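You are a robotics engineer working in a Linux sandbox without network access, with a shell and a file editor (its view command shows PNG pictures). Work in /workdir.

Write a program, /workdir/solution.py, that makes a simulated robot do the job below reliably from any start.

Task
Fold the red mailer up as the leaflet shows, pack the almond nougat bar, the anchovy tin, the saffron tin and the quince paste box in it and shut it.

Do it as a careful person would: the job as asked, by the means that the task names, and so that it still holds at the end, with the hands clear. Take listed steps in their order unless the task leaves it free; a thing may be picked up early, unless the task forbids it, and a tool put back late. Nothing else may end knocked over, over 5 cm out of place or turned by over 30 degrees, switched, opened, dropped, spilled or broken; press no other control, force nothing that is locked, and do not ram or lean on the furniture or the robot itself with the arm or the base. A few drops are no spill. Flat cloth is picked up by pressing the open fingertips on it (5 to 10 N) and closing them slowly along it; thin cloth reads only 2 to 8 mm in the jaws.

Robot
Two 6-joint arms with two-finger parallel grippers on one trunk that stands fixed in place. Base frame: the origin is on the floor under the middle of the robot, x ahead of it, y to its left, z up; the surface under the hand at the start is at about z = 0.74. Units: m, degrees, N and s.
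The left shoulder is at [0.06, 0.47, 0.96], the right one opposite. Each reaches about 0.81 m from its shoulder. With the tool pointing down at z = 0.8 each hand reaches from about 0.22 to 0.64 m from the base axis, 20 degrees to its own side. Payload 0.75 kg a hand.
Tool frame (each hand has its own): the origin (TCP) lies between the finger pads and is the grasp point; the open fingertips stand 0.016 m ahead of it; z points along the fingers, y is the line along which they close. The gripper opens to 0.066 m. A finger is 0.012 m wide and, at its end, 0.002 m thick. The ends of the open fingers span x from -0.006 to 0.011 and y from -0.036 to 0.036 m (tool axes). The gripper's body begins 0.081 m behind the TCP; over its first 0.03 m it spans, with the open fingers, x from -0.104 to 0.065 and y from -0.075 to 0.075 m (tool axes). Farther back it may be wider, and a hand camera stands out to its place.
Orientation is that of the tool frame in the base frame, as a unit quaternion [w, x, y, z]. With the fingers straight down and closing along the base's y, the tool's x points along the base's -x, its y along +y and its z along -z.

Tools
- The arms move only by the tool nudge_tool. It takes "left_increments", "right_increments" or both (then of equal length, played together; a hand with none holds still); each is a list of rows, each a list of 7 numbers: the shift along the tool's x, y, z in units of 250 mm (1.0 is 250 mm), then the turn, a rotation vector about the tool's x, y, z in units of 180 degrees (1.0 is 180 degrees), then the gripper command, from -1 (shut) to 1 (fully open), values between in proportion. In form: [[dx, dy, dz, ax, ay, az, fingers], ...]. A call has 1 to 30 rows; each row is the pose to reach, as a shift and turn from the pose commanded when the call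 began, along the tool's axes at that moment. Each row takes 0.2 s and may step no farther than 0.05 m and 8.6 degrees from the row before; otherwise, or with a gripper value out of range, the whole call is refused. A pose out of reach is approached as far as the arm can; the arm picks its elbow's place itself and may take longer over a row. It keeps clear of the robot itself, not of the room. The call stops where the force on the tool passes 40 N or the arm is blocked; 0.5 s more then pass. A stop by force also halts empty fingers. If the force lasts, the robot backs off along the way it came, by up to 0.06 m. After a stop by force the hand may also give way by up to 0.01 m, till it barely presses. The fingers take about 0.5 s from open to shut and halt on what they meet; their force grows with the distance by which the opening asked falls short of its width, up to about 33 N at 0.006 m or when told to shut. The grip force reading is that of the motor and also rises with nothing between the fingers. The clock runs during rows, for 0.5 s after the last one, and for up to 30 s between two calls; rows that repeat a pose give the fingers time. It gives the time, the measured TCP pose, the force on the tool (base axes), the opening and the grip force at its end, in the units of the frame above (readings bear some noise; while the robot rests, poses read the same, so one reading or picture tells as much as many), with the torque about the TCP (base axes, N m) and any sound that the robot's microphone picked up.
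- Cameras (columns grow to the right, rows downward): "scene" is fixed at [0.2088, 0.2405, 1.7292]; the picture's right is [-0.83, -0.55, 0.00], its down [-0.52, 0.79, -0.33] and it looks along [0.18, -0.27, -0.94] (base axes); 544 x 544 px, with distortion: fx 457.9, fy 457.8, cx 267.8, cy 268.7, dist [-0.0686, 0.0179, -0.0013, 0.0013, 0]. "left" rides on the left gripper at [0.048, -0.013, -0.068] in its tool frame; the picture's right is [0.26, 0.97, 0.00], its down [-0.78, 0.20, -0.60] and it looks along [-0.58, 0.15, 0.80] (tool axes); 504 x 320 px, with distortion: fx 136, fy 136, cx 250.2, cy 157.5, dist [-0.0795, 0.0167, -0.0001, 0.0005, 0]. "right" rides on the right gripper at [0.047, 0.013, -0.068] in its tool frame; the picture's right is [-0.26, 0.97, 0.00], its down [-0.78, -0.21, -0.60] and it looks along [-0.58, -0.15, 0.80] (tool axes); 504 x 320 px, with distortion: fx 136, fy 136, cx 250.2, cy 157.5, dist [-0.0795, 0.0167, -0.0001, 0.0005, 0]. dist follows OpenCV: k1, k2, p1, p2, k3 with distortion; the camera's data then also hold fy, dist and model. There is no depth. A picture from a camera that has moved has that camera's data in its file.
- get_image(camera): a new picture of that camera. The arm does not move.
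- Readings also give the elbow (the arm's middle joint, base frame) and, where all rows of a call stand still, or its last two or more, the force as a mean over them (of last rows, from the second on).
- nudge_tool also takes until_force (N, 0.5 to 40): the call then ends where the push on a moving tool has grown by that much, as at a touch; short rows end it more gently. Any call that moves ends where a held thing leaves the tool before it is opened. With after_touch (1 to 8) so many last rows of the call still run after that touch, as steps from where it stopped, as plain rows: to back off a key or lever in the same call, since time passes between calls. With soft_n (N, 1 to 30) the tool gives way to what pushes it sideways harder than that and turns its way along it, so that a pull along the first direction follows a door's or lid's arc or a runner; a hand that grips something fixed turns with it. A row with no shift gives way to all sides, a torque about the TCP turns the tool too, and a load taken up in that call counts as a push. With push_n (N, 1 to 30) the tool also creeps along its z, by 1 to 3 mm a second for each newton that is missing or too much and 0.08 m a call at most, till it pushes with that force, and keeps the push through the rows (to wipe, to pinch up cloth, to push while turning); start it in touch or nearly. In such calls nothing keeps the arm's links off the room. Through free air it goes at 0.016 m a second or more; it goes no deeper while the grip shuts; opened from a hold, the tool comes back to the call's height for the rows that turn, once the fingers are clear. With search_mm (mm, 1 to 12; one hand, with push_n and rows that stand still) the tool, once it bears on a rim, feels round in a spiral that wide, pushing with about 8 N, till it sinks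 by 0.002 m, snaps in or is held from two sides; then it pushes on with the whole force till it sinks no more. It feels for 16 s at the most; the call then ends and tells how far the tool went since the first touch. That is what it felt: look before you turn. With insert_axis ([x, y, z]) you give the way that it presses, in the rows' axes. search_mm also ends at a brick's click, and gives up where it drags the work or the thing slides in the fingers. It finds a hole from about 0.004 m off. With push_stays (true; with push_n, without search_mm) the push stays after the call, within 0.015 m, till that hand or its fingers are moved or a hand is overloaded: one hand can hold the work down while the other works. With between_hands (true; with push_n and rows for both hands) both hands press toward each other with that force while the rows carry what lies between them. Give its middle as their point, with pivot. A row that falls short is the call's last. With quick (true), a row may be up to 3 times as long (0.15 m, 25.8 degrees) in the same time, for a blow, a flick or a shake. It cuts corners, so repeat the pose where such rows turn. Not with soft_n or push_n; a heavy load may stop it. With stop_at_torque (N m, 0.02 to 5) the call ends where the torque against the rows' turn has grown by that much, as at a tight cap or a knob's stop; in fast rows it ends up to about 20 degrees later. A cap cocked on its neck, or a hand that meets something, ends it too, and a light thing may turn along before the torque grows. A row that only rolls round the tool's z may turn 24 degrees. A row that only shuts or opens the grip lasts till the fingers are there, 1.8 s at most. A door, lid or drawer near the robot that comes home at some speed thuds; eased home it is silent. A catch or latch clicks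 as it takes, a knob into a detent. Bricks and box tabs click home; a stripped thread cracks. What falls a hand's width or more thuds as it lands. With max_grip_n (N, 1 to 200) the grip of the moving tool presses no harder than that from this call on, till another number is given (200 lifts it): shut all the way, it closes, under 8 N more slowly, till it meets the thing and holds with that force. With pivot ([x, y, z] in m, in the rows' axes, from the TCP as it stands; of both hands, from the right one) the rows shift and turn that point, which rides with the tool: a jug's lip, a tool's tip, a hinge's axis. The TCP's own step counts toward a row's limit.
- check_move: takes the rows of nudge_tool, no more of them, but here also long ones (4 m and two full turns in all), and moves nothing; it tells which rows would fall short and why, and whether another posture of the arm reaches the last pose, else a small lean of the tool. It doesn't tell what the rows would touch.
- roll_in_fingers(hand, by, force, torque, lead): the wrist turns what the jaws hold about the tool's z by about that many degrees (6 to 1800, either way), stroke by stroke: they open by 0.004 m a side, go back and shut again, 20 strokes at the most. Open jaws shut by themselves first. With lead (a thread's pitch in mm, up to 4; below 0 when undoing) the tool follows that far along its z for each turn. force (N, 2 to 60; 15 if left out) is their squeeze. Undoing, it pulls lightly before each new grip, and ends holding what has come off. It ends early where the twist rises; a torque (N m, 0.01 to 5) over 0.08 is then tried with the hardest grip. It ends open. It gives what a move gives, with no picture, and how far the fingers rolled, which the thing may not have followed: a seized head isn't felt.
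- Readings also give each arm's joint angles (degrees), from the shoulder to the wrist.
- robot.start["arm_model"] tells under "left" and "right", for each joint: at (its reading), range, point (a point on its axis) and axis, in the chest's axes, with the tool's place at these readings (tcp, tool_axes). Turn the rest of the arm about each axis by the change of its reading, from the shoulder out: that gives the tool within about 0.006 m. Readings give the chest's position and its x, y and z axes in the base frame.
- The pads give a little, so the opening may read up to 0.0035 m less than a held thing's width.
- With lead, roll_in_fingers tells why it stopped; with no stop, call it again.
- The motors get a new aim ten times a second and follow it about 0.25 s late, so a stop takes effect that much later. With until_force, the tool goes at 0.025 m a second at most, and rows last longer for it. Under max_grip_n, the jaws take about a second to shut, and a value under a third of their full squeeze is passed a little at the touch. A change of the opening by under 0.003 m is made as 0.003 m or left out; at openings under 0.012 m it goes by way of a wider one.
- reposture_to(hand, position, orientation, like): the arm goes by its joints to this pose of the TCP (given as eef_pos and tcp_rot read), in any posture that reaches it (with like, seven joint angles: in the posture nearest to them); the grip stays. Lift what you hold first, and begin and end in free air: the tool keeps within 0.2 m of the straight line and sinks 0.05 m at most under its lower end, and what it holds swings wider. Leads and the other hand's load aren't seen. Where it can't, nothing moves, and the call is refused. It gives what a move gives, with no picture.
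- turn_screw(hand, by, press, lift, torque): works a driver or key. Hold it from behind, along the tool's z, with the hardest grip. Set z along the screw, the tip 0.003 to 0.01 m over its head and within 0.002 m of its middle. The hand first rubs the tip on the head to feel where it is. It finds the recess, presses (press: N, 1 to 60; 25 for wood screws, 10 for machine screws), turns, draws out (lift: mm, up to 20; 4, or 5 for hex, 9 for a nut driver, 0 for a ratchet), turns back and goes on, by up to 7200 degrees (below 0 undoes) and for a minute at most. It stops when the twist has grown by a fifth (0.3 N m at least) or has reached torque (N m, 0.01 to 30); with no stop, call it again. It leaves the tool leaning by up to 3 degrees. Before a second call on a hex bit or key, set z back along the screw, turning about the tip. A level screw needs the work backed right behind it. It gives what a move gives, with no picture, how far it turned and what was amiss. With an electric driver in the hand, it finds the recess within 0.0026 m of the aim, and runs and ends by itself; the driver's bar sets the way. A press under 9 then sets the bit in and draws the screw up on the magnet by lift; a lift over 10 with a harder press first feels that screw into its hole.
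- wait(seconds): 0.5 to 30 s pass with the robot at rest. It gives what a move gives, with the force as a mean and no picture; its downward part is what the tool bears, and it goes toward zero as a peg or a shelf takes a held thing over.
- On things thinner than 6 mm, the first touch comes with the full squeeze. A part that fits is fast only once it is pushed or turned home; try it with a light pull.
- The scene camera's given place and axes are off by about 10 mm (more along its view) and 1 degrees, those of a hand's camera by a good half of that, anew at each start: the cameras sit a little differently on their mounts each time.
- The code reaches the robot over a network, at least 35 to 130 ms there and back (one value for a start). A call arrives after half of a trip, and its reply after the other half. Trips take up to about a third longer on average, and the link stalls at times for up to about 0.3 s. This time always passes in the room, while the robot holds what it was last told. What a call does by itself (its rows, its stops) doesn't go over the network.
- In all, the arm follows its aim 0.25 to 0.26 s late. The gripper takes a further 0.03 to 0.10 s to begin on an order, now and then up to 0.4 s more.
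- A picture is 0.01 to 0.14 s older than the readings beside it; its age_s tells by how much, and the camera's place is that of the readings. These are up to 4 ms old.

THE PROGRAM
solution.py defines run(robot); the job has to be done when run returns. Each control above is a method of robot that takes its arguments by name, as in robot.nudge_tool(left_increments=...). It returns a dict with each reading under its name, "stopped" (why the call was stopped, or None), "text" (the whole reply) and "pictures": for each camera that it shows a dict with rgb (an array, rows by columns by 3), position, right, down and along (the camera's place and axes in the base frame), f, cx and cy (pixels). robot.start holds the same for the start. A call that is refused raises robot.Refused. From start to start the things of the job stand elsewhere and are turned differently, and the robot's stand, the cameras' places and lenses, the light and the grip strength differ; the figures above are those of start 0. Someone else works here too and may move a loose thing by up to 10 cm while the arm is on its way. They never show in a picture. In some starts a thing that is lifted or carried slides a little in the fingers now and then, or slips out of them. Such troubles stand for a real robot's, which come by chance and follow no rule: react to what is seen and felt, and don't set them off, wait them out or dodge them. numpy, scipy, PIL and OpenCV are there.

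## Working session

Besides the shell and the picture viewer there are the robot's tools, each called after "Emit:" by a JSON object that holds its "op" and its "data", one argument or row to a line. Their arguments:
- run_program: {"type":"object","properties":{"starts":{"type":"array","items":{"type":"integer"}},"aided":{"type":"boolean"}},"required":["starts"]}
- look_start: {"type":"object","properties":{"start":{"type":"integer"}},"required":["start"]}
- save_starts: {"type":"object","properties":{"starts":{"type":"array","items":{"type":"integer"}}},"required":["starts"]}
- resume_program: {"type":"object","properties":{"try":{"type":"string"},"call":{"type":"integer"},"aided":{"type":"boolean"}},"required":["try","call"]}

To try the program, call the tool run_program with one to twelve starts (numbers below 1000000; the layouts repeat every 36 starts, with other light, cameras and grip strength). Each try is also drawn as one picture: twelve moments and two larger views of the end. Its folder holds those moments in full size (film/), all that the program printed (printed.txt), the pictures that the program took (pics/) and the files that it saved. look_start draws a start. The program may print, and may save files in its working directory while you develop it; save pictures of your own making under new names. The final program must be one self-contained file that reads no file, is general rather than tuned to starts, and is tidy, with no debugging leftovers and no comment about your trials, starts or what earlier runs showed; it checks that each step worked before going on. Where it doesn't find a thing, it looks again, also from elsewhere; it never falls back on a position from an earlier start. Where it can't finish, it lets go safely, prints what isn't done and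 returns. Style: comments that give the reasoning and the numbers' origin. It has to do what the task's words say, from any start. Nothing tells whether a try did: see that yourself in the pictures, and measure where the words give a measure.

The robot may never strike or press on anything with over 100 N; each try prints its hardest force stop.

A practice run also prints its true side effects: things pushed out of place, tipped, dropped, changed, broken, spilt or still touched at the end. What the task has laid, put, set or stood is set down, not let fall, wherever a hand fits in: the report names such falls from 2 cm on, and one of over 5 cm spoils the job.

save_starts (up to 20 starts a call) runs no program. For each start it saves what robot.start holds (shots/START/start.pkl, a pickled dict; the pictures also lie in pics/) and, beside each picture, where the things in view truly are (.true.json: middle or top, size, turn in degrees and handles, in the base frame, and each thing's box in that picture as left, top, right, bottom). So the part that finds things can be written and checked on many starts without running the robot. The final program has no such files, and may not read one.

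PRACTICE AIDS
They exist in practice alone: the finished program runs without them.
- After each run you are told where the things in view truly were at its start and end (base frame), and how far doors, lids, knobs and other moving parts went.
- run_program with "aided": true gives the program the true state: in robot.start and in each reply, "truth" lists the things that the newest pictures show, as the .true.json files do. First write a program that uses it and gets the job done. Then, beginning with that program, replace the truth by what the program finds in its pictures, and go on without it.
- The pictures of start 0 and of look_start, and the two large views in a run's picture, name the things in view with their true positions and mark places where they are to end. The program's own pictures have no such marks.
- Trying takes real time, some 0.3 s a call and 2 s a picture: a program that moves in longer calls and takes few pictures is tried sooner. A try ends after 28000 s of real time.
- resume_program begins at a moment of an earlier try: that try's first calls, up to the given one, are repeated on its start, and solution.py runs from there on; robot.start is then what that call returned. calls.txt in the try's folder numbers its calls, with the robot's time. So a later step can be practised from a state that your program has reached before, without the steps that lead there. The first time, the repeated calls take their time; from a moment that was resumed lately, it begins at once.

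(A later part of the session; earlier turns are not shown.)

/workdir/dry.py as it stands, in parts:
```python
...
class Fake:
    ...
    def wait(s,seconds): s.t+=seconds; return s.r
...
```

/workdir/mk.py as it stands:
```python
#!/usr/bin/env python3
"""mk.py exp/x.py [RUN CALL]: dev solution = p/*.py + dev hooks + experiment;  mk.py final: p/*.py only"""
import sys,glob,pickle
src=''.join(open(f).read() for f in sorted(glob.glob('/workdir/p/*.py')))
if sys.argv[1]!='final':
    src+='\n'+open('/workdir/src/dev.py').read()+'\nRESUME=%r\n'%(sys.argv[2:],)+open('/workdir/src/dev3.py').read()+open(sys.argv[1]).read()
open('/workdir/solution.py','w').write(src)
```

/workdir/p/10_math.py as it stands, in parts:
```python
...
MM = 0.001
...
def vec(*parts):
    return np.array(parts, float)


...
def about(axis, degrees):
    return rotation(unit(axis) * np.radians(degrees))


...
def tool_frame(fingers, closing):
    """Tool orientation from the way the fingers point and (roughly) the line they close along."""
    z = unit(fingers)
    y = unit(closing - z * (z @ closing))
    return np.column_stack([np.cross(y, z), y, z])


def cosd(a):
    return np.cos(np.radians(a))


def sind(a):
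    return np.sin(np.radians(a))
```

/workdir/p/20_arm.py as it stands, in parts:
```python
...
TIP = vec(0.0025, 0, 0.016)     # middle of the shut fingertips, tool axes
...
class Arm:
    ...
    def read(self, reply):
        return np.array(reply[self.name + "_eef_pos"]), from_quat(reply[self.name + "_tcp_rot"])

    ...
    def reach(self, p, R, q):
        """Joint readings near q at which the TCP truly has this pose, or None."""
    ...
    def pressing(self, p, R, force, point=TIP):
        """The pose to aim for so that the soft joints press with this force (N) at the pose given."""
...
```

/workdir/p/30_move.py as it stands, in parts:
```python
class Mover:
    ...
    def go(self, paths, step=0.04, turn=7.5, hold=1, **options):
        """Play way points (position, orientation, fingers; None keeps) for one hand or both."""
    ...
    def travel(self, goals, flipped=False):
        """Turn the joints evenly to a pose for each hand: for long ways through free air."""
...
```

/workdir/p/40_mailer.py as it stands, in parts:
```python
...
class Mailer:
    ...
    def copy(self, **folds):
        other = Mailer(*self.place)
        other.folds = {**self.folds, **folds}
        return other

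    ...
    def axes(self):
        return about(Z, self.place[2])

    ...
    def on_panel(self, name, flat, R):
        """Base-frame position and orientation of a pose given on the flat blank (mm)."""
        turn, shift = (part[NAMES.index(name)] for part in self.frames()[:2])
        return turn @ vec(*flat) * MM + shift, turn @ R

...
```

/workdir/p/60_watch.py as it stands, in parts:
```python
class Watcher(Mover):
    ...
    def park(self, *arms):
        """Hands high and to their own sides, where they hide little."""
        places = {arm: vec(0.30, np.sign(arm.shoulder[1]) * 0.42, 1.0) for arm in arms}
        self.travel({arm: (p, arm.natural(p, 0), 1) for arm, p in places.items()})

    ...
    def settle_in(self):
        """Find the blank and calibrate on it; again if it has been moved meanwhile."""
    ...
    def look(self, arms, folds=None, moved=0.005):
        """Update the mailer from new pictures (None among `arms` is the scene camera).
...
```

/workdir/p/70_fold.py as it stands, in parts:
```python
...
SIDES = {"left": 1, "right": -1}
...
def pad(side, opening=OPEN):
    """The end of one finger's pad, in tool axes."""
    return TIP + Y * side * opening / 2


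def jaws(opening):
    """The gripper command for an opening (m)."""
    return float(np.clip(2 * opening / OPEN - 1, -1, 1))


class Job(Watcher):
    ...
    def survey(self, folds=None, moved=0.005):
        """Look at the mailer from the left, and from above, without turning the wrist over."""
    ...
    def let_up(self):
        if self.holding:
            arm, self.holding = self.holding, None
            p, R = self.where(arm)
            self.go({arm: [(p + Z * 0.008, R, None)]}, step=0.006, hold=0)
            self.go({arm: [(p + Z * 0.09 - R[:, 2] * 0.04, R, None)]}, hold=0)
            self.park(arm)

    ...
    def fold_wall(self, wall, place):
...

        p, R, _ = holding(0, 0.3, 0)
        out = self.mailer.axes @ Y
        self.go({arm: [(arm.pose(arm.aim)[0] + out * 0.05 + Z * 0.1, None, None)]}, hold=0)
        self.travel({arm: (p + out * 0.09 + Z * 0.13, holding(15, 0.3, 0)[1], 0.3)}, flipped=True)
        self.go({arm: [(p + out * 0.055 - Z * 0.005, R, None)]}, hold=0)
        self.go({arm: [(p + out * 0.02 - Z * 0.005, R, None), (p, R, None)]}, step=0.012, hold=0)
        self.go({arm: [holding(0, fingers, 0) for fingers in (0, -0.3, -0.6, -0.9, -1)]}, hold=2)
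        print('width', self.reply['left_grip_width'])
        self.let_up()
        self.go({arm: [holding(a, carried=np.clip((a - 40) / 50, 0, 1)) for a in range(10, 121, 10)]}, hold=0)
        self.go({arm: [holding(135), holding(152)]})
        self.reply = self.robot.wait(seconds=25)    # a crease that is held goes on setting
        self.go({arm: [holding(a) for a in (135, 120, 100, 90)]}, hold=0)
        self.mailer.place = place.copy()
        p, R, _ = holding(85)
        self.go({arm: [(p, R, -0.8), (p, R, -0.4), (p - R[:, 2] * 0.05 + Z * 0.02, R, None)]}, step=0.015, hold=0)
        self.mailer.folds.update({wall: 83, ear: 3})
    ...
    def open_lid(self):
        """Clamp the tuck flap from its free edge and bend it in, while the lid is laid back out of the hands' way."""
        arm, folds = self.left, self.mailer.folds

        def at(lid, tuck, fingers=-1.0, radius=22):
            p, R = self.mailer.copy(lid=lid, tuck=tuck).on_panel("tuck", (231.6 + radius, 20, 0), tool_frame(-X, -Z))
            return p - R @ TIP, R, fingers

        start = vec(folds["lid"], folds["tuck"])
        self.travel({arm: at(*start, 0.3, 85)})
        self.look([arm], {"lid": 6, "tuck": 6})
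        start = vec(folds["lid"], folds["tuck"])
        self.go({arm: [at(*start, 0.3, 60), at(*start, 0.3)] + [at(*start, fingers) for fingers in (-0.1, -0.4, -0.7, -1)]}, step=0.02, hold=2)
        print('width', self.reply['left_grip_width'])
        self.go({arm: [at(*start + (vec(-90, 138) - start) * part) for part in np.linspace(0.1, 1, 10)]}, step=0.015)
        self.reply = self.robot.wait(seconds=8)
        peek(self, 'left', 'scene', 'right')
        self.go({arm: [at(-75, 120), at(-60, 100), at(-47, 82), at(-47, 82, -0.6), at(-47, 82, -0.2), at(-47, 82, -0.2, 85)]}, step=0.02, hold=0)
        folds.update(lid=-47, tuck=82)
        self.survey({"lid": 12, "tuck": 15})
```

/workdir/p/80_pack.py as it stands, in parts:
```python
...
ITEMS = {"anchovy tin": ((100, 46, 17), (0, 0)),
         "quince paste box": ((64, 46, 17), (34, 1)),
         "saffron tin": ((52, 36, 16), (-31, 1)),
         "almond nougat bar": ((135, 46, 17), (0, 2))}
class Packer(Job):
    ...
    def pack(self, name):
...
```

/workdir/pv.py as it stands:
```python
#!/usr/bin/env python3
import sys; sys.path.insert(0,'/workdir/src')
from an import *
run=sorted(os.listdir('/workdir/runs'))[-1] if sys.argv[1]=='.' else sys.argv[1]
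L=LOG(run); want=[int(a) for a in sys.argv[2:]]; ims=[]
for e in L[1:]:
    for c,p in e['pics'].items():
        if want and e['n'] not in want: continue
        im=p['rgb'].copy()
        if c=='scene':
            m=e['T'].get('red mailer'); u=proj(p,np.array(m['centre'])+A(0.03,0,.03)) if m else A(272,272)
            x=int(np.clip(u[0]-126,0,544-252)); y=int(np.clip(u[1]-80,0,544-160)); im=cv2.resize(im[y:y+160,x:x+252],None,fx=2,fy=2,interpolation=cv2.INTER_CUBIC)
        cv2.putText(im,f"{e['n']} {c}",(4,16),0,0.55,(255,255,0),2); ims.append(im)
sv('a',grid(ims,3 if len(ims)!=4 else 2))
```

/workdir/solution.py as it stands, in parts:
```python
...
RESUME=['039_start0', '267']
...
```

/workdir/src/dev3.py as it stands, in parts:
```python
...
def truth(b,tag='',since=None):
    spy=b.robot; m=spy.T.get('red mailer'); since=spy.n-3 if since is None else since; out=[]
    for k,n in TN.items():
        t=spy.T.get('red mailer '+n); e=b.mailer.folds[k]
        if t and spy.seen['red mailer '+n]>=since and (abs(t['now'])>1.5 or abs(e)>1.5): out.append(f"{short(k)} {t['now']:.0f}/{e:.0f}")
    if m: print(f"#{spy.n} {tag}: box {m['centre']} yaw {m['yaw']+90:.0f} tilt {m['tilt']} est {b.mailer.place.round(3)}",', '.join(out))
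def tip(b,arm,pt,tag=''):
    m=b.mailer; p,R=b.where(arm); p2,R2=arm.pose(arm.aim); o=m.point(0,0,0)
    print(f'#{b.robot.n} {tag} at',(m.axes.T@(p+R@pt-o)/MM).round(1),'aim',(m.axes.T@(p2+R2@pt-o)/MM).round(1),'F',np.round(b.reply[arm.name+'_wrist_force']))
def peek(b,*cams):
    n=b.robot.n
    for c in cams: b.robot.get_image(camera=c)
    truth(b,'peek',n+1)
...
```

Emit:
{"op": "resume_program", "data": {
  "try": "039_start0",
  "call": 267,
  "aided": true
}}

```text
start 0: the program ran to its end; ended at 712 s after 55 calls; force stops 0; side effects: parcel right roll is still touched; parcel right dust is still touched; picture: runs/041_start0/film.png
truly, at the start (base frame, m): red mailer middle [0.35, 0.148, 0.741], turned -80.0 degrees; almond nougat bar middle [0.328, -0.225, 0.752], turned 67.0 degrees; red mailer inside top [0.354, 0.149, 0.743], turned -80.0 degrees; anchovy tin middle [0.4, -0.255, 0.752], turned 67.0 degrees; saffron tin middle [0.476, -0.333, 0.752], turned 157.0 degrees; quince paste box middle [0.508, -0.255, 0.752], turned 157.0 degrees; red mailer right outer wall middle [0.372, 0.023, 0.741], turned to -0.0 degrees (shut 90.0, open 0.0); red mailer right front ear middle [0.286, 0.014, 0.741], turned to -0.0 degrees (shut 90.0, open 0.0); red mailer right wall top middle [0.378, -0.009, 0.741], turned to 0.0 degrees (shut 90.0, open 0.0); red mailer front wall middle [0.264, 0.133, 0.741], turned to 0.0 degrees (shut 90.0, open 0.0); red mailer right back ear middle [0.457, 0.044, 0.741], turned to 0.0 degrees (shut 90.0, open 0.0); red mailer right inner wall middle [0.384, -0.04, 0.741], turned to 0.0 degrees (shut 90.0, open 0.0); red mailer back wall middle [0.437, 0.164, 0.741], turned to -0.0 degrees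 (shut 90.0, open 0.0); black treats tray middle [0.418, -0.263, 0.746], turned 67.0 degrees; red mailer left outer wall middle [0.328, 0.274, 0.741], turned to -0.0 degrees (shut 90.0, open 0.0); red mailer right lid wing middle [0.542, 0.072, 0.741], turned to 0.0 degrees (shut 90.0, open 0.0)
truly, at the end (base frame, m): red mailer middle [0.376, 0.043, 0.741], turned -119.0 degrees; almond nougat bar middle [0.328, -0.225, 0.752], turned 67.0 degrees; red mailer inside top [0.38, 0.041, 0.743], turned -119.0 degrees; anchovy tin middle [0.4, -0.255, 0.752], turned 67.0 degrees; saffron tin middle [0.476, -0.333, 0.752], turned 157.0 degrees; quince paste box middle [0.508, -0.255, 0.752], turned 157.0 degrees; red mailer right wall top middle [0.33, -0.041, 0.8], turned to 79.8 degrees (shut 90.0, open 0.0); red mailer right outer wall middle [0.328, -0.043, 0.771], turned to 89.6 degrees (shut 90.0, open 0.0); red mailer right inner wall middle [0.332, -0.037, 0.772], turned to 99.4 degrees (shut 90.0, open 0.0); red mailer right lid wing middle [0.366, -0.052, 0.858], turned to 88.2 degrees (shut 90.0, open 0.0); red mailer tuck flap middle [0.426, 0.015, 0.94], turned to -0.0 degrees (shut 90.0, open 0.0); red mailer front wall middle [0.324, 0.071, 0.77], turned to 89.9 degrees (shut 90.0, open 0.0); red mailer lid middle [0.427, 0.014, 0.857], turned to 0.2 degrees (shut 90.0, open 0.0); red mailer back wall middle [0.427, 0.014, 0.771], turned to 90.3 degrees (shut 90.0, open 0.0); red mailer left lid wing middle [0.45, 0.101, 0.858], turned to 90.5 degrees (shut 90.0, open 0.0); red mailer left wall top middle [0.422, 0.126, 0.8], turned to 80.5 degrees (shut 90.0, open 0.0)
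truly, parts that move: red mailer right outer wall turns from 90 (shut) to 0 (open) degrees: -0 at the start, -0 to 90.5 on the way, 89.6 at the end; red mailer right front ear turns from 90 (shut) to 0 (open) degrees: -0 at the start, -0 to 89.5 on the way, 89.5 at the end; red mailer right wall top turns from 90 (shut) to 0 (open) degrees: 0 at the start, 0 to 79.8 on the way, 79.8 at the end; red mailer front wall turns from 90 (shut) to 0 (open) degrees: 0 at the start, 0 to 90.1 on the way, 89.9 at the end; red mailer right back ear turns from 90 (shut) to 0 (open) degrees: 0 at the start, 0 to 0 on the way, 0 at the end; red mailer right inner wall turns from 90 (shut) to 0 (open) degrees: 0 at the start, 0 to 99.5 on the way, 99.4 at the end; red mailer back wall turns from 90 (shut) to 0 (open) degrees: -0 at the start, -0 to 91.3 on the way, 90.3 at the end; red mailer left outer wall turns from 90 (shut) to 0 (open) degrees: -0 at the start, -0 to 90.5 on the way, 89.6 at the end
#277 peek: box [0.406, 0.106, 0.743] yaw 179 tilt 1 est [   0.41     0.104 -181.313] back 91/90, LW -4/0, LO 90/88, LR 80/79, LI 99/97, RW 156/0, RO 90/87, RR 80/82, RI 100/98
#279 peek: box [0.406, 0.106, 0.741] yaw 179 tilt 0 est [   0.41     0.104 -181.313] front 90/90, LO 90/88, LR 80/79, LI 99/97, RW 101/0, RO 90/87, RR 80/82, RI 100/98
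#284 : box [0.406, 0.106, 0.741] yaw 179 tilt 0 est [   0.41     0.104 -181.065] front 90/90, back 90/90, lid -0/2, LBE 90/89, LO 90/90, LR 80/79, LI 99/97, RW 88/87, RO 90/86, RR 80/82
#301 : box [0.338, 0.058, 0.741] yaw -5 tilt 0 est [ 0.345  0.056 -5.623] front 90/90, back 90/90, lid -0/2, LO 90/89, LR 80/79, LI 99/97, RW 88/90, RR 80/82, RI 100/99
STOP 309 stopped in row 8 (left hand): the held thing left the tool; 
NOTE 309 {'stopped in row 8 (left hand)': 'the held thing left the tool; the commanded pose is now the measured one'}
#312 peek: box [0.339, 0.06, 0.747] yaw -5 tilt 3 est [ 0.345  0.056 -5.623] front 90/90, back 90/90, lid 0/2, LW 156/0, LO 90/89, LR 80/79, RW 88/90, RO 90/89, RR 80/82, RI 100/99
#314 peek: box [0.341, 0.057, 0.741] yaw -6 tilt 0 est [ 0.345  0.056 -5.623] front 90/90, back 90/90, lid 0/2, LW 99/0, LO 90/89, LR 80/79, RW 88/90, RO 90/89, RR 80/82, RI 99/99
#319 : box [0.341, 0.056, 0.741] yaw -6 tilt 0 est [ 0.345  0.054 -6.785] front 90/90, back 90/91, LW 91/92, LO 90/88, LR 80/79, RFE 90/90, RW 88/90, RO 90/89, RR 80/82, RI 99/99
FAIL [('main', 1229), ('open_lid', 1060), ('go', 237)] Failed("the left hand can't reach [0.424 0.045 1.002]")
real 754
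```

```bash
cd /workdir; tail -6 runs/041_start0/calls.txt; ls runs/041_start0/film; python3 pv.py 041_start0 312 318 319 322
```

```text
317 705.7 s nudge_tool
318 705.8 s get_image
319 705.9 s get_image
320 710.9 s reposture_to
321 712.2 s nudge_tool
322 712.3 s get_image
00_589s.png
01_589s.png
02_589s.png
03_622s.png
04_624s.png
05_659s.png
06_659s.png
07_668s.png
08_704s.png
09_706s.png
10_706s.png
11_712s.png
```

View /workdir/v/a.png

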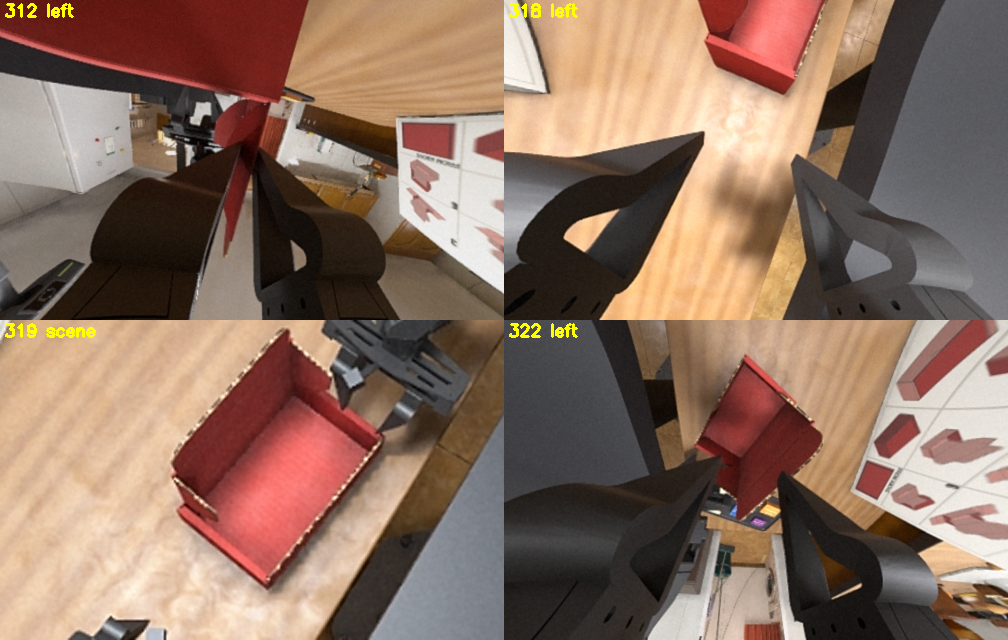

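```bash
cd /workdir && python3 - <<'E'
s=open('p/70_fold.py').read()
old=s[s.index("        def at(lid, tuck, fingers=-1.0, radius=22):"):s.index("        print('width', self.reply['left_grip_width'])\n        self.go({arm: [at(*start +")]
new='''        def at(lid, tuck, fingers=-1.0, radius=22, y=20):
            p, R = self.mailer.copy(lid=lid, tuck=tuck).on_panel("tuck", (231.6 + radius, y, 0), tool_frame(-X, -Z))
            return p - R @ TIP, R, fingers

        start = vec(folds["lid"], folds["tuck"])
        self.travel({arm: at(*start, 0.3, 40, 220)})
        self.go({arm: [at(*start, 0.3, 40, 130)]})
        self.look([arm], {"lid": 6, "tuck": 6})
        start = vec(folds["lid"], folds["tuck"])
        self.go({arm: [at(*start, 0.3, 30, 90), at(*start, 0.3)] + [at(*start, fingers) for fingers in (-0.1, -0.4, -0.7, -1)]}, step=0.02, hold=2)
'''
s=s.replace(old,new).replace("at(-47, 82, -0.2, 85)]}","at(-47, 82, -0.2, 70), at(-47, 82, -0.2, 80, 150)]}")
s+='''
    def shut_lid(self):
        """Steer the tuck flap in behind the front wall with the front fingertip; the other then presses the lid down."""
        arm, folds = self.left, self.mailer.folds

        def at(panel, flat, lid, tuck, tilt, opening, force=np.zeros(3), off=0):
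            # Far back the hand also leans to the left, for its reach.
            R = self.mailer.axes @ about(X, min(0, lid / 3)) @ tool_frame(X * sind(tilt) - Z * cosd(tilt), X)
            p = self.mailer.copy(lid=lid, tuck=tuck).on_panel(panel, (flat, 0, -1.3 - off), R)[0]
            point = pad(-1 if panel == "tuck" else 1, opening * MM)
            return *arm.pressing(p - R @ point, R, self.mailer.axes @ force, point), jaws(opening * MM)

        steer = lambda lid, tuck, **more: at("tuck", 261.6, lid, tuck, max(0, lid - 55), 50, **more)
        lid, tuck = folds["lid"], folds["tuck"]
        p, R, fingers = steer(lid, tuck, off=12)
        self.travel({arm: (p + Z * 0.05 + Y * 0.16, R, fingers)})
        self.go({arm: [(p + Z * 0.05, R, None), (p, R, None)]}, step=0.025)
        peek(self, 'left')
        for part in ([(lid, tuck), (lid + 7, 98), (-15, 104)], [(0, 106), (15, 108), (28, 110), (40, 112)], [(50, 114), (58, 115), (64, 116)], [(69, 116), (74, 116)]):
            self.go({arm: [steer(a, b, force=vec(np.interp(a, (15, 64), (0, 2)), 0, -2.5)) for a, b in part]}, step=0.008)
            peek(self, 'left', 'right'); tip(self, arm, pad(-1, .05))
        self.go({arm: [at("lid", 177, 75, 0, 15, 58, -5 * Z), at("lid", 177, 76, 0, 11, 66, -5 * Z)]}, step=0.004)
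        peek(self, 'left', 'right'); tip(self, arm, pad(1))
        self.go({arm: [at("lid", 177, 83, 0, 5, 66, -6 * Z), at("lid", 177, 90, 0, -1, 66, -7 * Z)]}, step=0.004)
        peek(self, 'left', 'right'); tip(self, arm, pad(1))
        self.go({arm: [at("lid", 177, 90, 0, -1, 66, -16 * Z)]}, step=0.004, hold=5)
        peek(self, 'left', 'right'); tip(self, arm, pad(1))
        self.go({arm: [at("lid", 177, 90, 0, -1, 66, off=3), at("lid", 177, 90, 0, -1, 66, off=70)]}, step=0.01)
        folds.update(lid=90, tuck=90)
        peek(self, 'left', 'right')
'''
open('p/70_fold.py','w').write(s)
E
cat > exp/k2.py <<'E'
def _find(b,name):
    t=b.robot.T[name]; off=vec(*getattr(b,'off',(0,0)),0)
    return vec(*t['centre'][:2],.744)+off,t['yaw']
Packer.find_item=_find
def main(b):
    L,Rr=b.left,b.right; b.__class__=Packer
    if not RESUME:
        b.settle_in(); b.mailer.place[:]=(.345,.054,-7); b.locked|={'left','right'}
        b.mailer.folds.update({'front':90,'back':90,**{s+' '+k:v for s in SIDES for k,v in(('outer',90),('rim',80),('inner',100),('back ear',90),('front ear',90),('wing',90))}})
    b.off=(.003,-.001)
    b.open_lid(); truth(b)
    b.let_up(); b.park(L)
    for n in ITEMS: b.pack(n)
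    b.go({Rr:[(b.mailer.point(-10,-190,90),b.mailer.axes@tool_frame(vec(0,1,-.7),X),1)]} if 0 else {Rr:[(None,None,1)]})
    b.survey({'lid':5,'tuck':5}); truth(b)
    b.shut_lid(); b.park(L,Rr); b.reply=b.robot.wait(seconds=5); peek(b,'scene')
E
python3 mk.py exp/k2.py && python3 dry.py -g 0 | grep -E "_lid|FAIL|start" | cut -c1-170; python3 mk.py exp/k2.py 041_start0 319
```

```text
  ['open_lid:1057'] left [30, 14, 88, 0, 77, -68] 
  ['open_lid:1058'] left [40, 22, 75, 0, 81, -57] 
  ['open_lid:1061'] left [50, 38, 52, 0, 89, -47] f+/tuck:0 f-/tuck:-2
  ['open_lid:1063'] left [55, 43, 83, -67, 37, 8] rail/tuck:-41 wrist/tuck:-55 d405/tuck:-34 rail/lid:-40 cube/tuck:3 cube/lid:-3 wrist/lid:-36 d405/lid:-33 d405/RW:-4
  ['open_lid:1066'] left [44, 9, 104, -32, 41, -33] rail/lid:-32 rail/tuck:-40 cube/lid:3 cube/tuck:0 wrist/lid:-9 wrist/tuck:-50 d405/lid:2 d405/tuck:-31 f-/tuck:-16
  ['open_lid:1068', 'survey:794'] left [43, 1, 121, 0, 56, -20] 
  ['shut_lid:1084'] left [26, 30, 62, 15, 81, -73] 
FAIL [('main', 1260), ('shut_lid', 1085), ('go', 237)] Failed("the left hand can't reach [0.506 0.059 0.976]")
start 0 sim time 136
```

```bash
cd /workdir && ls && wc -l p/*.py && cat p/10_math.py p/20_arm.py p/30_move.py
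```

```text
dry.py
exp
mk.py
p
pics
pv.py
runs
shots
solution.py
src
start0
v
   67 p/10_math.py
  130 p/20_arm.py
  113 p/30_move.py
  142 p/40_mailer.py
  156 p/50_view.py
  135 p/60_watch.py
  355 p/70_fold.py
   64 p/80_pack.py
 1162 total
import re

import cv2
import numpy as np
from scipy import ndimage

TABLE = 0.74        # height of the table top (m), from the task sheet
CARD = 0.0026       # thickness of the mailer's board
MM = 0.001
X, Y, Z = np.eye(3)


class Failed(Exception):
    """A step that could not be made to work."""


def vec(*parts):
    return np.array(parts, float)


def unit(v):
    return np.asarray(v, float) / np.linalg.norm(v)


def rotation(v):
    """Matrix of a rotation vector (radians)."""
    return cv2.Rodrigues(np.asarray(v, float))[0]


def rotvec(R):
    return cv2.Rodrigues(np.ascontiguousarray(R))[0].ravel()


def about(axis, degrees):
    return rotation(unit(axis) * np.radians(degrees))


def squared_up(R):
    """The rotation nearest to a matrix of rounded readings."""
    u, _, v = np.linalg.svd(R)
    return u @ v


def from_quat(q):
    w, v = q[0], np.asarray(q[1:], float)
    return rotation(unit(v) * 2 * np.arctan2(np.linalg.norm(v), w))


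def to_quat(R):
    v = rotvec(R)
    half = np.linalg.norm(v) / 2
    return [float(np.cos(half)), *map(float, unit(v) * np.sin(half))]


def tool_frame(fingers, closing):
    """Tool orientation from the way the fingers point and (roughly) the line they close along."""
    z = unit(fingers)
    y = unit(closing - z * (z @ closing))
    return np.column_stack([np.cross(y, z), y, z])


def cosd(a):
    return np.cos(np.radians(a))


def sind(a):
    return np.sin(np.radians(a))


# ---------------------------------------------------------------- arms

JOINTS = [0, 1, 3, 4, 5, 6]     # the readings list a seventh joint that never turns
TIP = vec(0.0025, 0, 0.016)     # middle of the shut fingertips, tool axes
STIFFNESS = vec(50, 230, 200, 70, 37, 10)   # N m per radian, estimated from how far the joints give


class Arm:
    """Kinematics of one arm, and the errors of its readings.

    `errors` holds the 6 joints' zero offsets, the shift (3) and tilt (2) of the arm's foot,
    and the shift (3) and turn (3) of the hand camera on its mount."""

    def __init__(self, start, name):
        model, chest = start["arm_model"][name], np.array(start["chest position"])
        self.name = name
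        self.zero = np.radians(np.array(model["at"])[JOINTS])
        self.limits = np.radians(np.array(model["range"])[JOINTS])
        self.points = np.array(model["point"])[JOINTS] + chest
        self.axes = np.array([unit(model["axis"][i]) for i in JOINTS])
        self.tcp = np.array(model["tcp"]) + chest
        self.tool = squared_up(np.array(model["tool_axes"]).T)
        self.shoulder = self.points[1]
        self.errors = np.zeros(17)
        self.aim = self.joints(start)       # the readings that the arm is meant to have
        self.way = np.zeros(6)              # which way each joint last turned, -1 to 1
        self.commanded = self.read(start)   # the pose that nudge_tool's rows start from
        self.fingers = 1.0
        (p, R), view = self.commanded, View(start["pictures"][name])
        self.mount = R.T @ (view.eye - p), R.T @ view.R

    def read(self, reply):
        return np.array(reply[self.name + "_eef_pos"]), from_quat(reply[self.name + "_tcp_rot"])

    def chain(self, q):
        """TCP position and orientation, and a point and the axis of each joint."""
        R, t, points, axes = np.eye(3), np.zeros(3), [], []
        for point, axis, angle in zip(self.points, self.axes, q - self.zero):
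            points.append(R @ point + t)
            axes.append(R @ axis)
            R = R @ rotation(axis * angle)
            t = points[-1] - R @ point
        return R @ self.tcp + t, R @ self.tool, np.array(points), np.array(axes)

    def solve(self, p, R, q):
        """Joint angles near q that give this pose, or None."""
        for _ in range(80):
            at, turned, points, axes = self.chain(q)
            miss = np.r_[p - at, 0.3 * rotvec(R @ turned.T)]
            if np.linalg.norm(miss) < 2e-5:
                return q
            J = np.vstack([np.cross(axes, at - points).T, 0.3 * axes.T])
            step = J.T @ np.linalg.solve(J @ J.T + 1e-6 * np.eye(6), miss)
            q = q + step * min(1, 0.3 / np.abs(step).max())
        return None

    def joints(self, reply):
        """Joint angles, refined by the TCP reading, which has more digits."""
        q = np.radians(np.array(reply[self.name + "_joint angles"])[JOINTS])
        refined = self.solve(*self.read(reply), q)
        return q if refined is None else refined

    def pose(self, q, errors=None):
        """True TCP pose at these joint readings."""
        e = self.errors if errors is None else errors
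        (p, R), tilt = self.chain(q + e[:6])[:2], rotation(vec(*e[9:11], 0))
        return self.points[0] + tilt @ (p - self.points[0]) + e[6:9], tilt @ R

    def camera(self, q, errors=None):
        """True place and axes of the hand camera at these joint readings."""
        e = self.errors if errors is None else errors
        p, R = self.pose(q, e)
        return p + R @ (self.mount[0] + e[11:14]), R @ rotation(e[14:]) @ self.mount[1]

    def reach(self, p, R, q):
        """Joint readings near q at which the TCP truly has this pose, or None."""
        e, untilt = self.errors, rotation(-vec(*self.errors[9:11], 0))
        q = self.solve(self.points[0] + untilt @ (p - e[6:9] - self.points[0]), untilt @ R, q + e[:6])
        if q is None:
            return None
        q = q - e[:6]
        return q if ((q > self.limits[:, 0] + 0.03) & (q < self.limits[:, 1] - 0.02)).all() else None

    def command(self, q, way):
        """What to ask of the joints so that they come to rest at q, turning that way.

        They trail by their friction, which grows with the load, and droop under the links'
        weight. The figures are a fit to readings of free moves."""
        p, R, points, axes = self.chain(q)
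        links = ((points[1] + points[2]) / 2, 7.8, 1), ((points[2] + points[4]) / 2, 10.8, 2), (p - 0.12 * R[:, 2], 9.8, 5)
        load = np.array([sum(-weight * np.cross(axes[i], middle - points[i])[2] for middle, weight, last in links if i <= last)
                         for i in range(6)])
        friction = vec(0.26, 0.09, 0.31, 0.12, 0.08, 0.31) + vec(0, 0.07, 0.02, 0, 0.1, 0) * np.abs(load)
        return q + np.radians(way * friction - vec(0, 0.13, 0.12, 0.5, 0.4, 0) * load)

    def pressing(self, p, R, force, point=TIP):
        """The pose to aim for so that the soft joints press with this force (N) at the pose given."""
        if not np.any(force):
            return p, R
        q = self.reach(p, R, self.aim)
        if q is None:
            raise Failed(f"the {self.name} hand can't reach {p.round(3)}")
        at, turned, points, axes = self.chain(q)
        return self.pose(q + np.cross(axes, at + turned @ point - points) @ force / STIFFNESS)

    def posture(self, p, R, flipped=False):
        """Joint readings for this true pose with the elbow up, or None.

        Flipped, the forearm is rolled over, which shifts the wrist's range of roll by half a turn."""
        wrist = p - 0.2 * R[:, 2] - self.shoulder
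        q = np.radians(vec(0, 20, 90, 0, 60, 0))
        _, seed, points, axes = self.chain(q)
        ahead, rolls = points[4] - self.shoulder, np.sign(axes[5] @ seed[:, 2])
        q[0] = axes[0, 2] * (np.arctan2(wrist[1], wrist[0]) - np.arctan2(ahead[1], ahead[0]))
        turn = self.chain(q)[1].T @ R
        q[5] = rolls * np.arctan2(turn[1, 0] - turn[0, 1], turn[0, 0] + turn[1, 1])
        q = self.solve(p, R, q)
        if q is None:
            return None
        if q[4] > 0 if flipped else q[4] < 0 and np.cos(q[3]) < 0:
            q = q * vec(1, 1, 1, 1, -1, 1) + vec(0, 0, 0, np.pi, 0, np.pi)
        return self.reach(p, R, (q + np.pi) % (2 * np.pi) - np.pi)

    def natural(self, p, tilt, roll=0.0, lean=0.0):
        """Orientation with the fingers tilted away from the shoulder, as reaches farthest."""
        out = unit((p - self.shoulder) * vec(1, 1, 0))
        side = np.cross(Z, out)
        return about(out, lean) @ tool_frame(out * sind(tilt) - Z * cosd(tilt), side) @ about(Z, roll)


class Mover:
    """Moves the hands through true poses, making up for the errors of the readings and for
    the joints' friction."""

    def __init__(self, robot):
        self.robot, self.reply = robot, robot.start
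        self.left, self.right = Arm(robot.start, "left"), Arm(robot.start, "right")
        self.heard = ""         # the sounds picked up so far
        self.carrying = False   # whether an item is in a hand

    def where(self, arm):
        """True TCP pose, from the last readings."""
        return arm.pose(arm.joints(self.reply))

    def take_over(self, arm):
        """Have the robot go by its joints to the arm's aim, which also makes the commanded pose known."""
        p, R = arm.commanded = arm.chain(arm.command(arm.aim, 0))[:2]
        self.reply = self.robot.reposture_to(hand=arm.name, position=[float(v) for v in p], orientation=to_quat(R),
                                             like=[float(v) for v in np.insert(np.degrees(arm.aim), 2, 0)])

    def go(self, paths, step=0.04, turn=7.5, hold=1, **options):
        """Play way points (position, orientation, fingers; None keeps) for one hand or both."""
        now = {arm: (*arm.pose(arm.aim), arm.fingers) for arm in paths}
        rows = {arm: [] for arm in paths}
        state = {arm: (arm.aim, arm.way) for arm in paths}
        for i in range(max(map(len, paths.values()))):
            goal = {arm: [old if new is None else new for old, new in zip(now[arm], path[min(i, len(path) - 1)])]
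                    for arm, path in paths.items()}
            swing = {arm: rotvec(now[arm][1].T @ goal[arm][1]) for arm in paths}
            count = int(np.ceil(max(0.5, *(max(np.linalg.norm(goal[arm][0] - now[arm][0]) / step,
                                               np.degrees(np.linalg.norm(swing[arm])) / turn) for arm in paths))))
            for arm in paths:
                (p, R, _), (q, way) = now[arm], state[arm]
                for part in np.arange(1, count + 1) / count:
                    at = p + (goal[arm][0] - p) * part
                    new = arm.reach(at, R @ rotation(swing[arm] * part), q)
                    if new is None:
                        raise Failed(f"the {arm.name} hand can't reach {at.round(3)}")
                    q, way = new, np.clip(way + (new - q) / np.radians(0.08), -1, 1)
                    rows[arm].append((arm.command(q, way), goal[arm][2]))
                state[arm] = q, way
            now = goal
        for arm in paths:
            arm.aim, arm.way = state[arm]
        self.play({arm: part + part[-1:] * hold for arm, part in rows.items()}, **options)

    def travel(self, goals, flipped=False):
        """Turn the joints evenly to a pose for each hand: for long ways through free air."""
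        ends = {arm: arm.posture(p, R, flipped) for arm, (p, R, _) in goals.items()}
        for arm, q in ends.items():
            if q is None:
                raise Failed(f"the {arm.name} hand can't reach {goals[arm][0].round(3)}")
            if q[4] * arm.aim[4] < 0:   # rows can't lead through a straight wrist
                arm.aim, arm.way = q, np.zeros(6)
                self.take_over(arm)
        count = 1 + int(max((np.abs(q - arm.aim) / np.radians(vec(5, 5, 6, 7, 7, 7.5))).max() for arm, q in ends.items()))
        rows = {}
        for arm, q in ends.items():
            arm.way = np.clip(arm.way + (q - arm.aim) / np.radians(0.08), -1, 1)
            fingers = arm.fingers if goals[arm][2] is None else goals[arm][2]
            rows[arm] = [(arm.command(arm.aim + (q - arm.aim) * min(1, i / count), arm.way), fingers)
                         for i in range(1, count + 2)]
            arm.aim = q
        self.play(rows)

    def play(self, rows, **options):
        """Send rows of (joint command, fingers) in as many calls as nudge_tool's limits ask for."""
        poses = {arm: [(*arm.chain(q)[:2], fingers) for q, fingers in part] for arm, part in rows.items()}
        while any(poses.values()):
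            poses = self.split_up(poses)
            # A row's turn is a rotation vector from the call's start, so it has to stay under 180 degrees.
            count = min(30, *map(len, poses.values()))
            while any(np.trace(arm.commanded[1].T @ R) < -0.85 for arm in rows for _, R, _ in poses[arm][:count]):
                count -= 1
            increments = {}
            for arm in rows:
                p0, R0 = arm.commanded
                increments[arm.name + "_increments"] = [
                    [float(v) for v in (*R0.T @ (p - p0) / 0.25, *rotvec(R0.T @ R) / np.pi, fingers)]
                    for p, R, fingers in poses[arm][:count]]
                arm.commanded, arm.fingers = poses[arm][count - 1][:2], poses[arm][count - 1][2]
            self.reply = self.robot.nudge_tool(**increments, **options)
            self.heard += self.reply.get("heard", "")
            stopped = self.reply["stopped"] or ""
            if stopped or "out of reach" in self.reply["text"]:
                for arm in rows:    # the robot now holds the pose where it stands
                    arm.commanded = arm.read(self.reply)
                # Card that slides on between the fingers is reported as lost, too. That is no reason to stop.
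                row = re.search(r"row (\d+)", stopped)
                if not row or "left the tool" not in stopped or self.carrying:
                    for arm in rows:
                        arm.aim, arm.way = arm.joints(self.reply), np.zeros(6)
                    raise Failed(stopped or "a pose was out of reach")
                count = max(1, min(int(row[1]), count) - 1)
            poses = {arm: part[count:] for arm, part in poses.items()}

    @staticmethod
    def split_up(poses):
        """Put in further rows where a step is longer than the 0.05 m and 8.6 degrees allowed."""
        out, last = {arm: [] for arm in poses}, {arm: arm.commanded for arm in poses}
        for row in zip(*poses.values()):
            new = dict(zip(poses, row))
            swing = {arm: rotvec(last[arm][1].T @ new[arm][1]) for arm in poses}
            count = 1 + int(max(max(np.linalg.norm(new[arm][0] - last[arm][0]) / 0.049,
                                    np.degrees(np.linalg.norm(swing[arm])) / 8.5) for arm in poses))
            for arm in poses:
                p, R = last[arm][:2]
                out[arm] += [(p + (new[arm][0] - p) * part, R @ rotation(swing[arm] * part), new[arm][2])
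                             for part in np.arange(1, count + 1) / count]
            last = new
        return out
```

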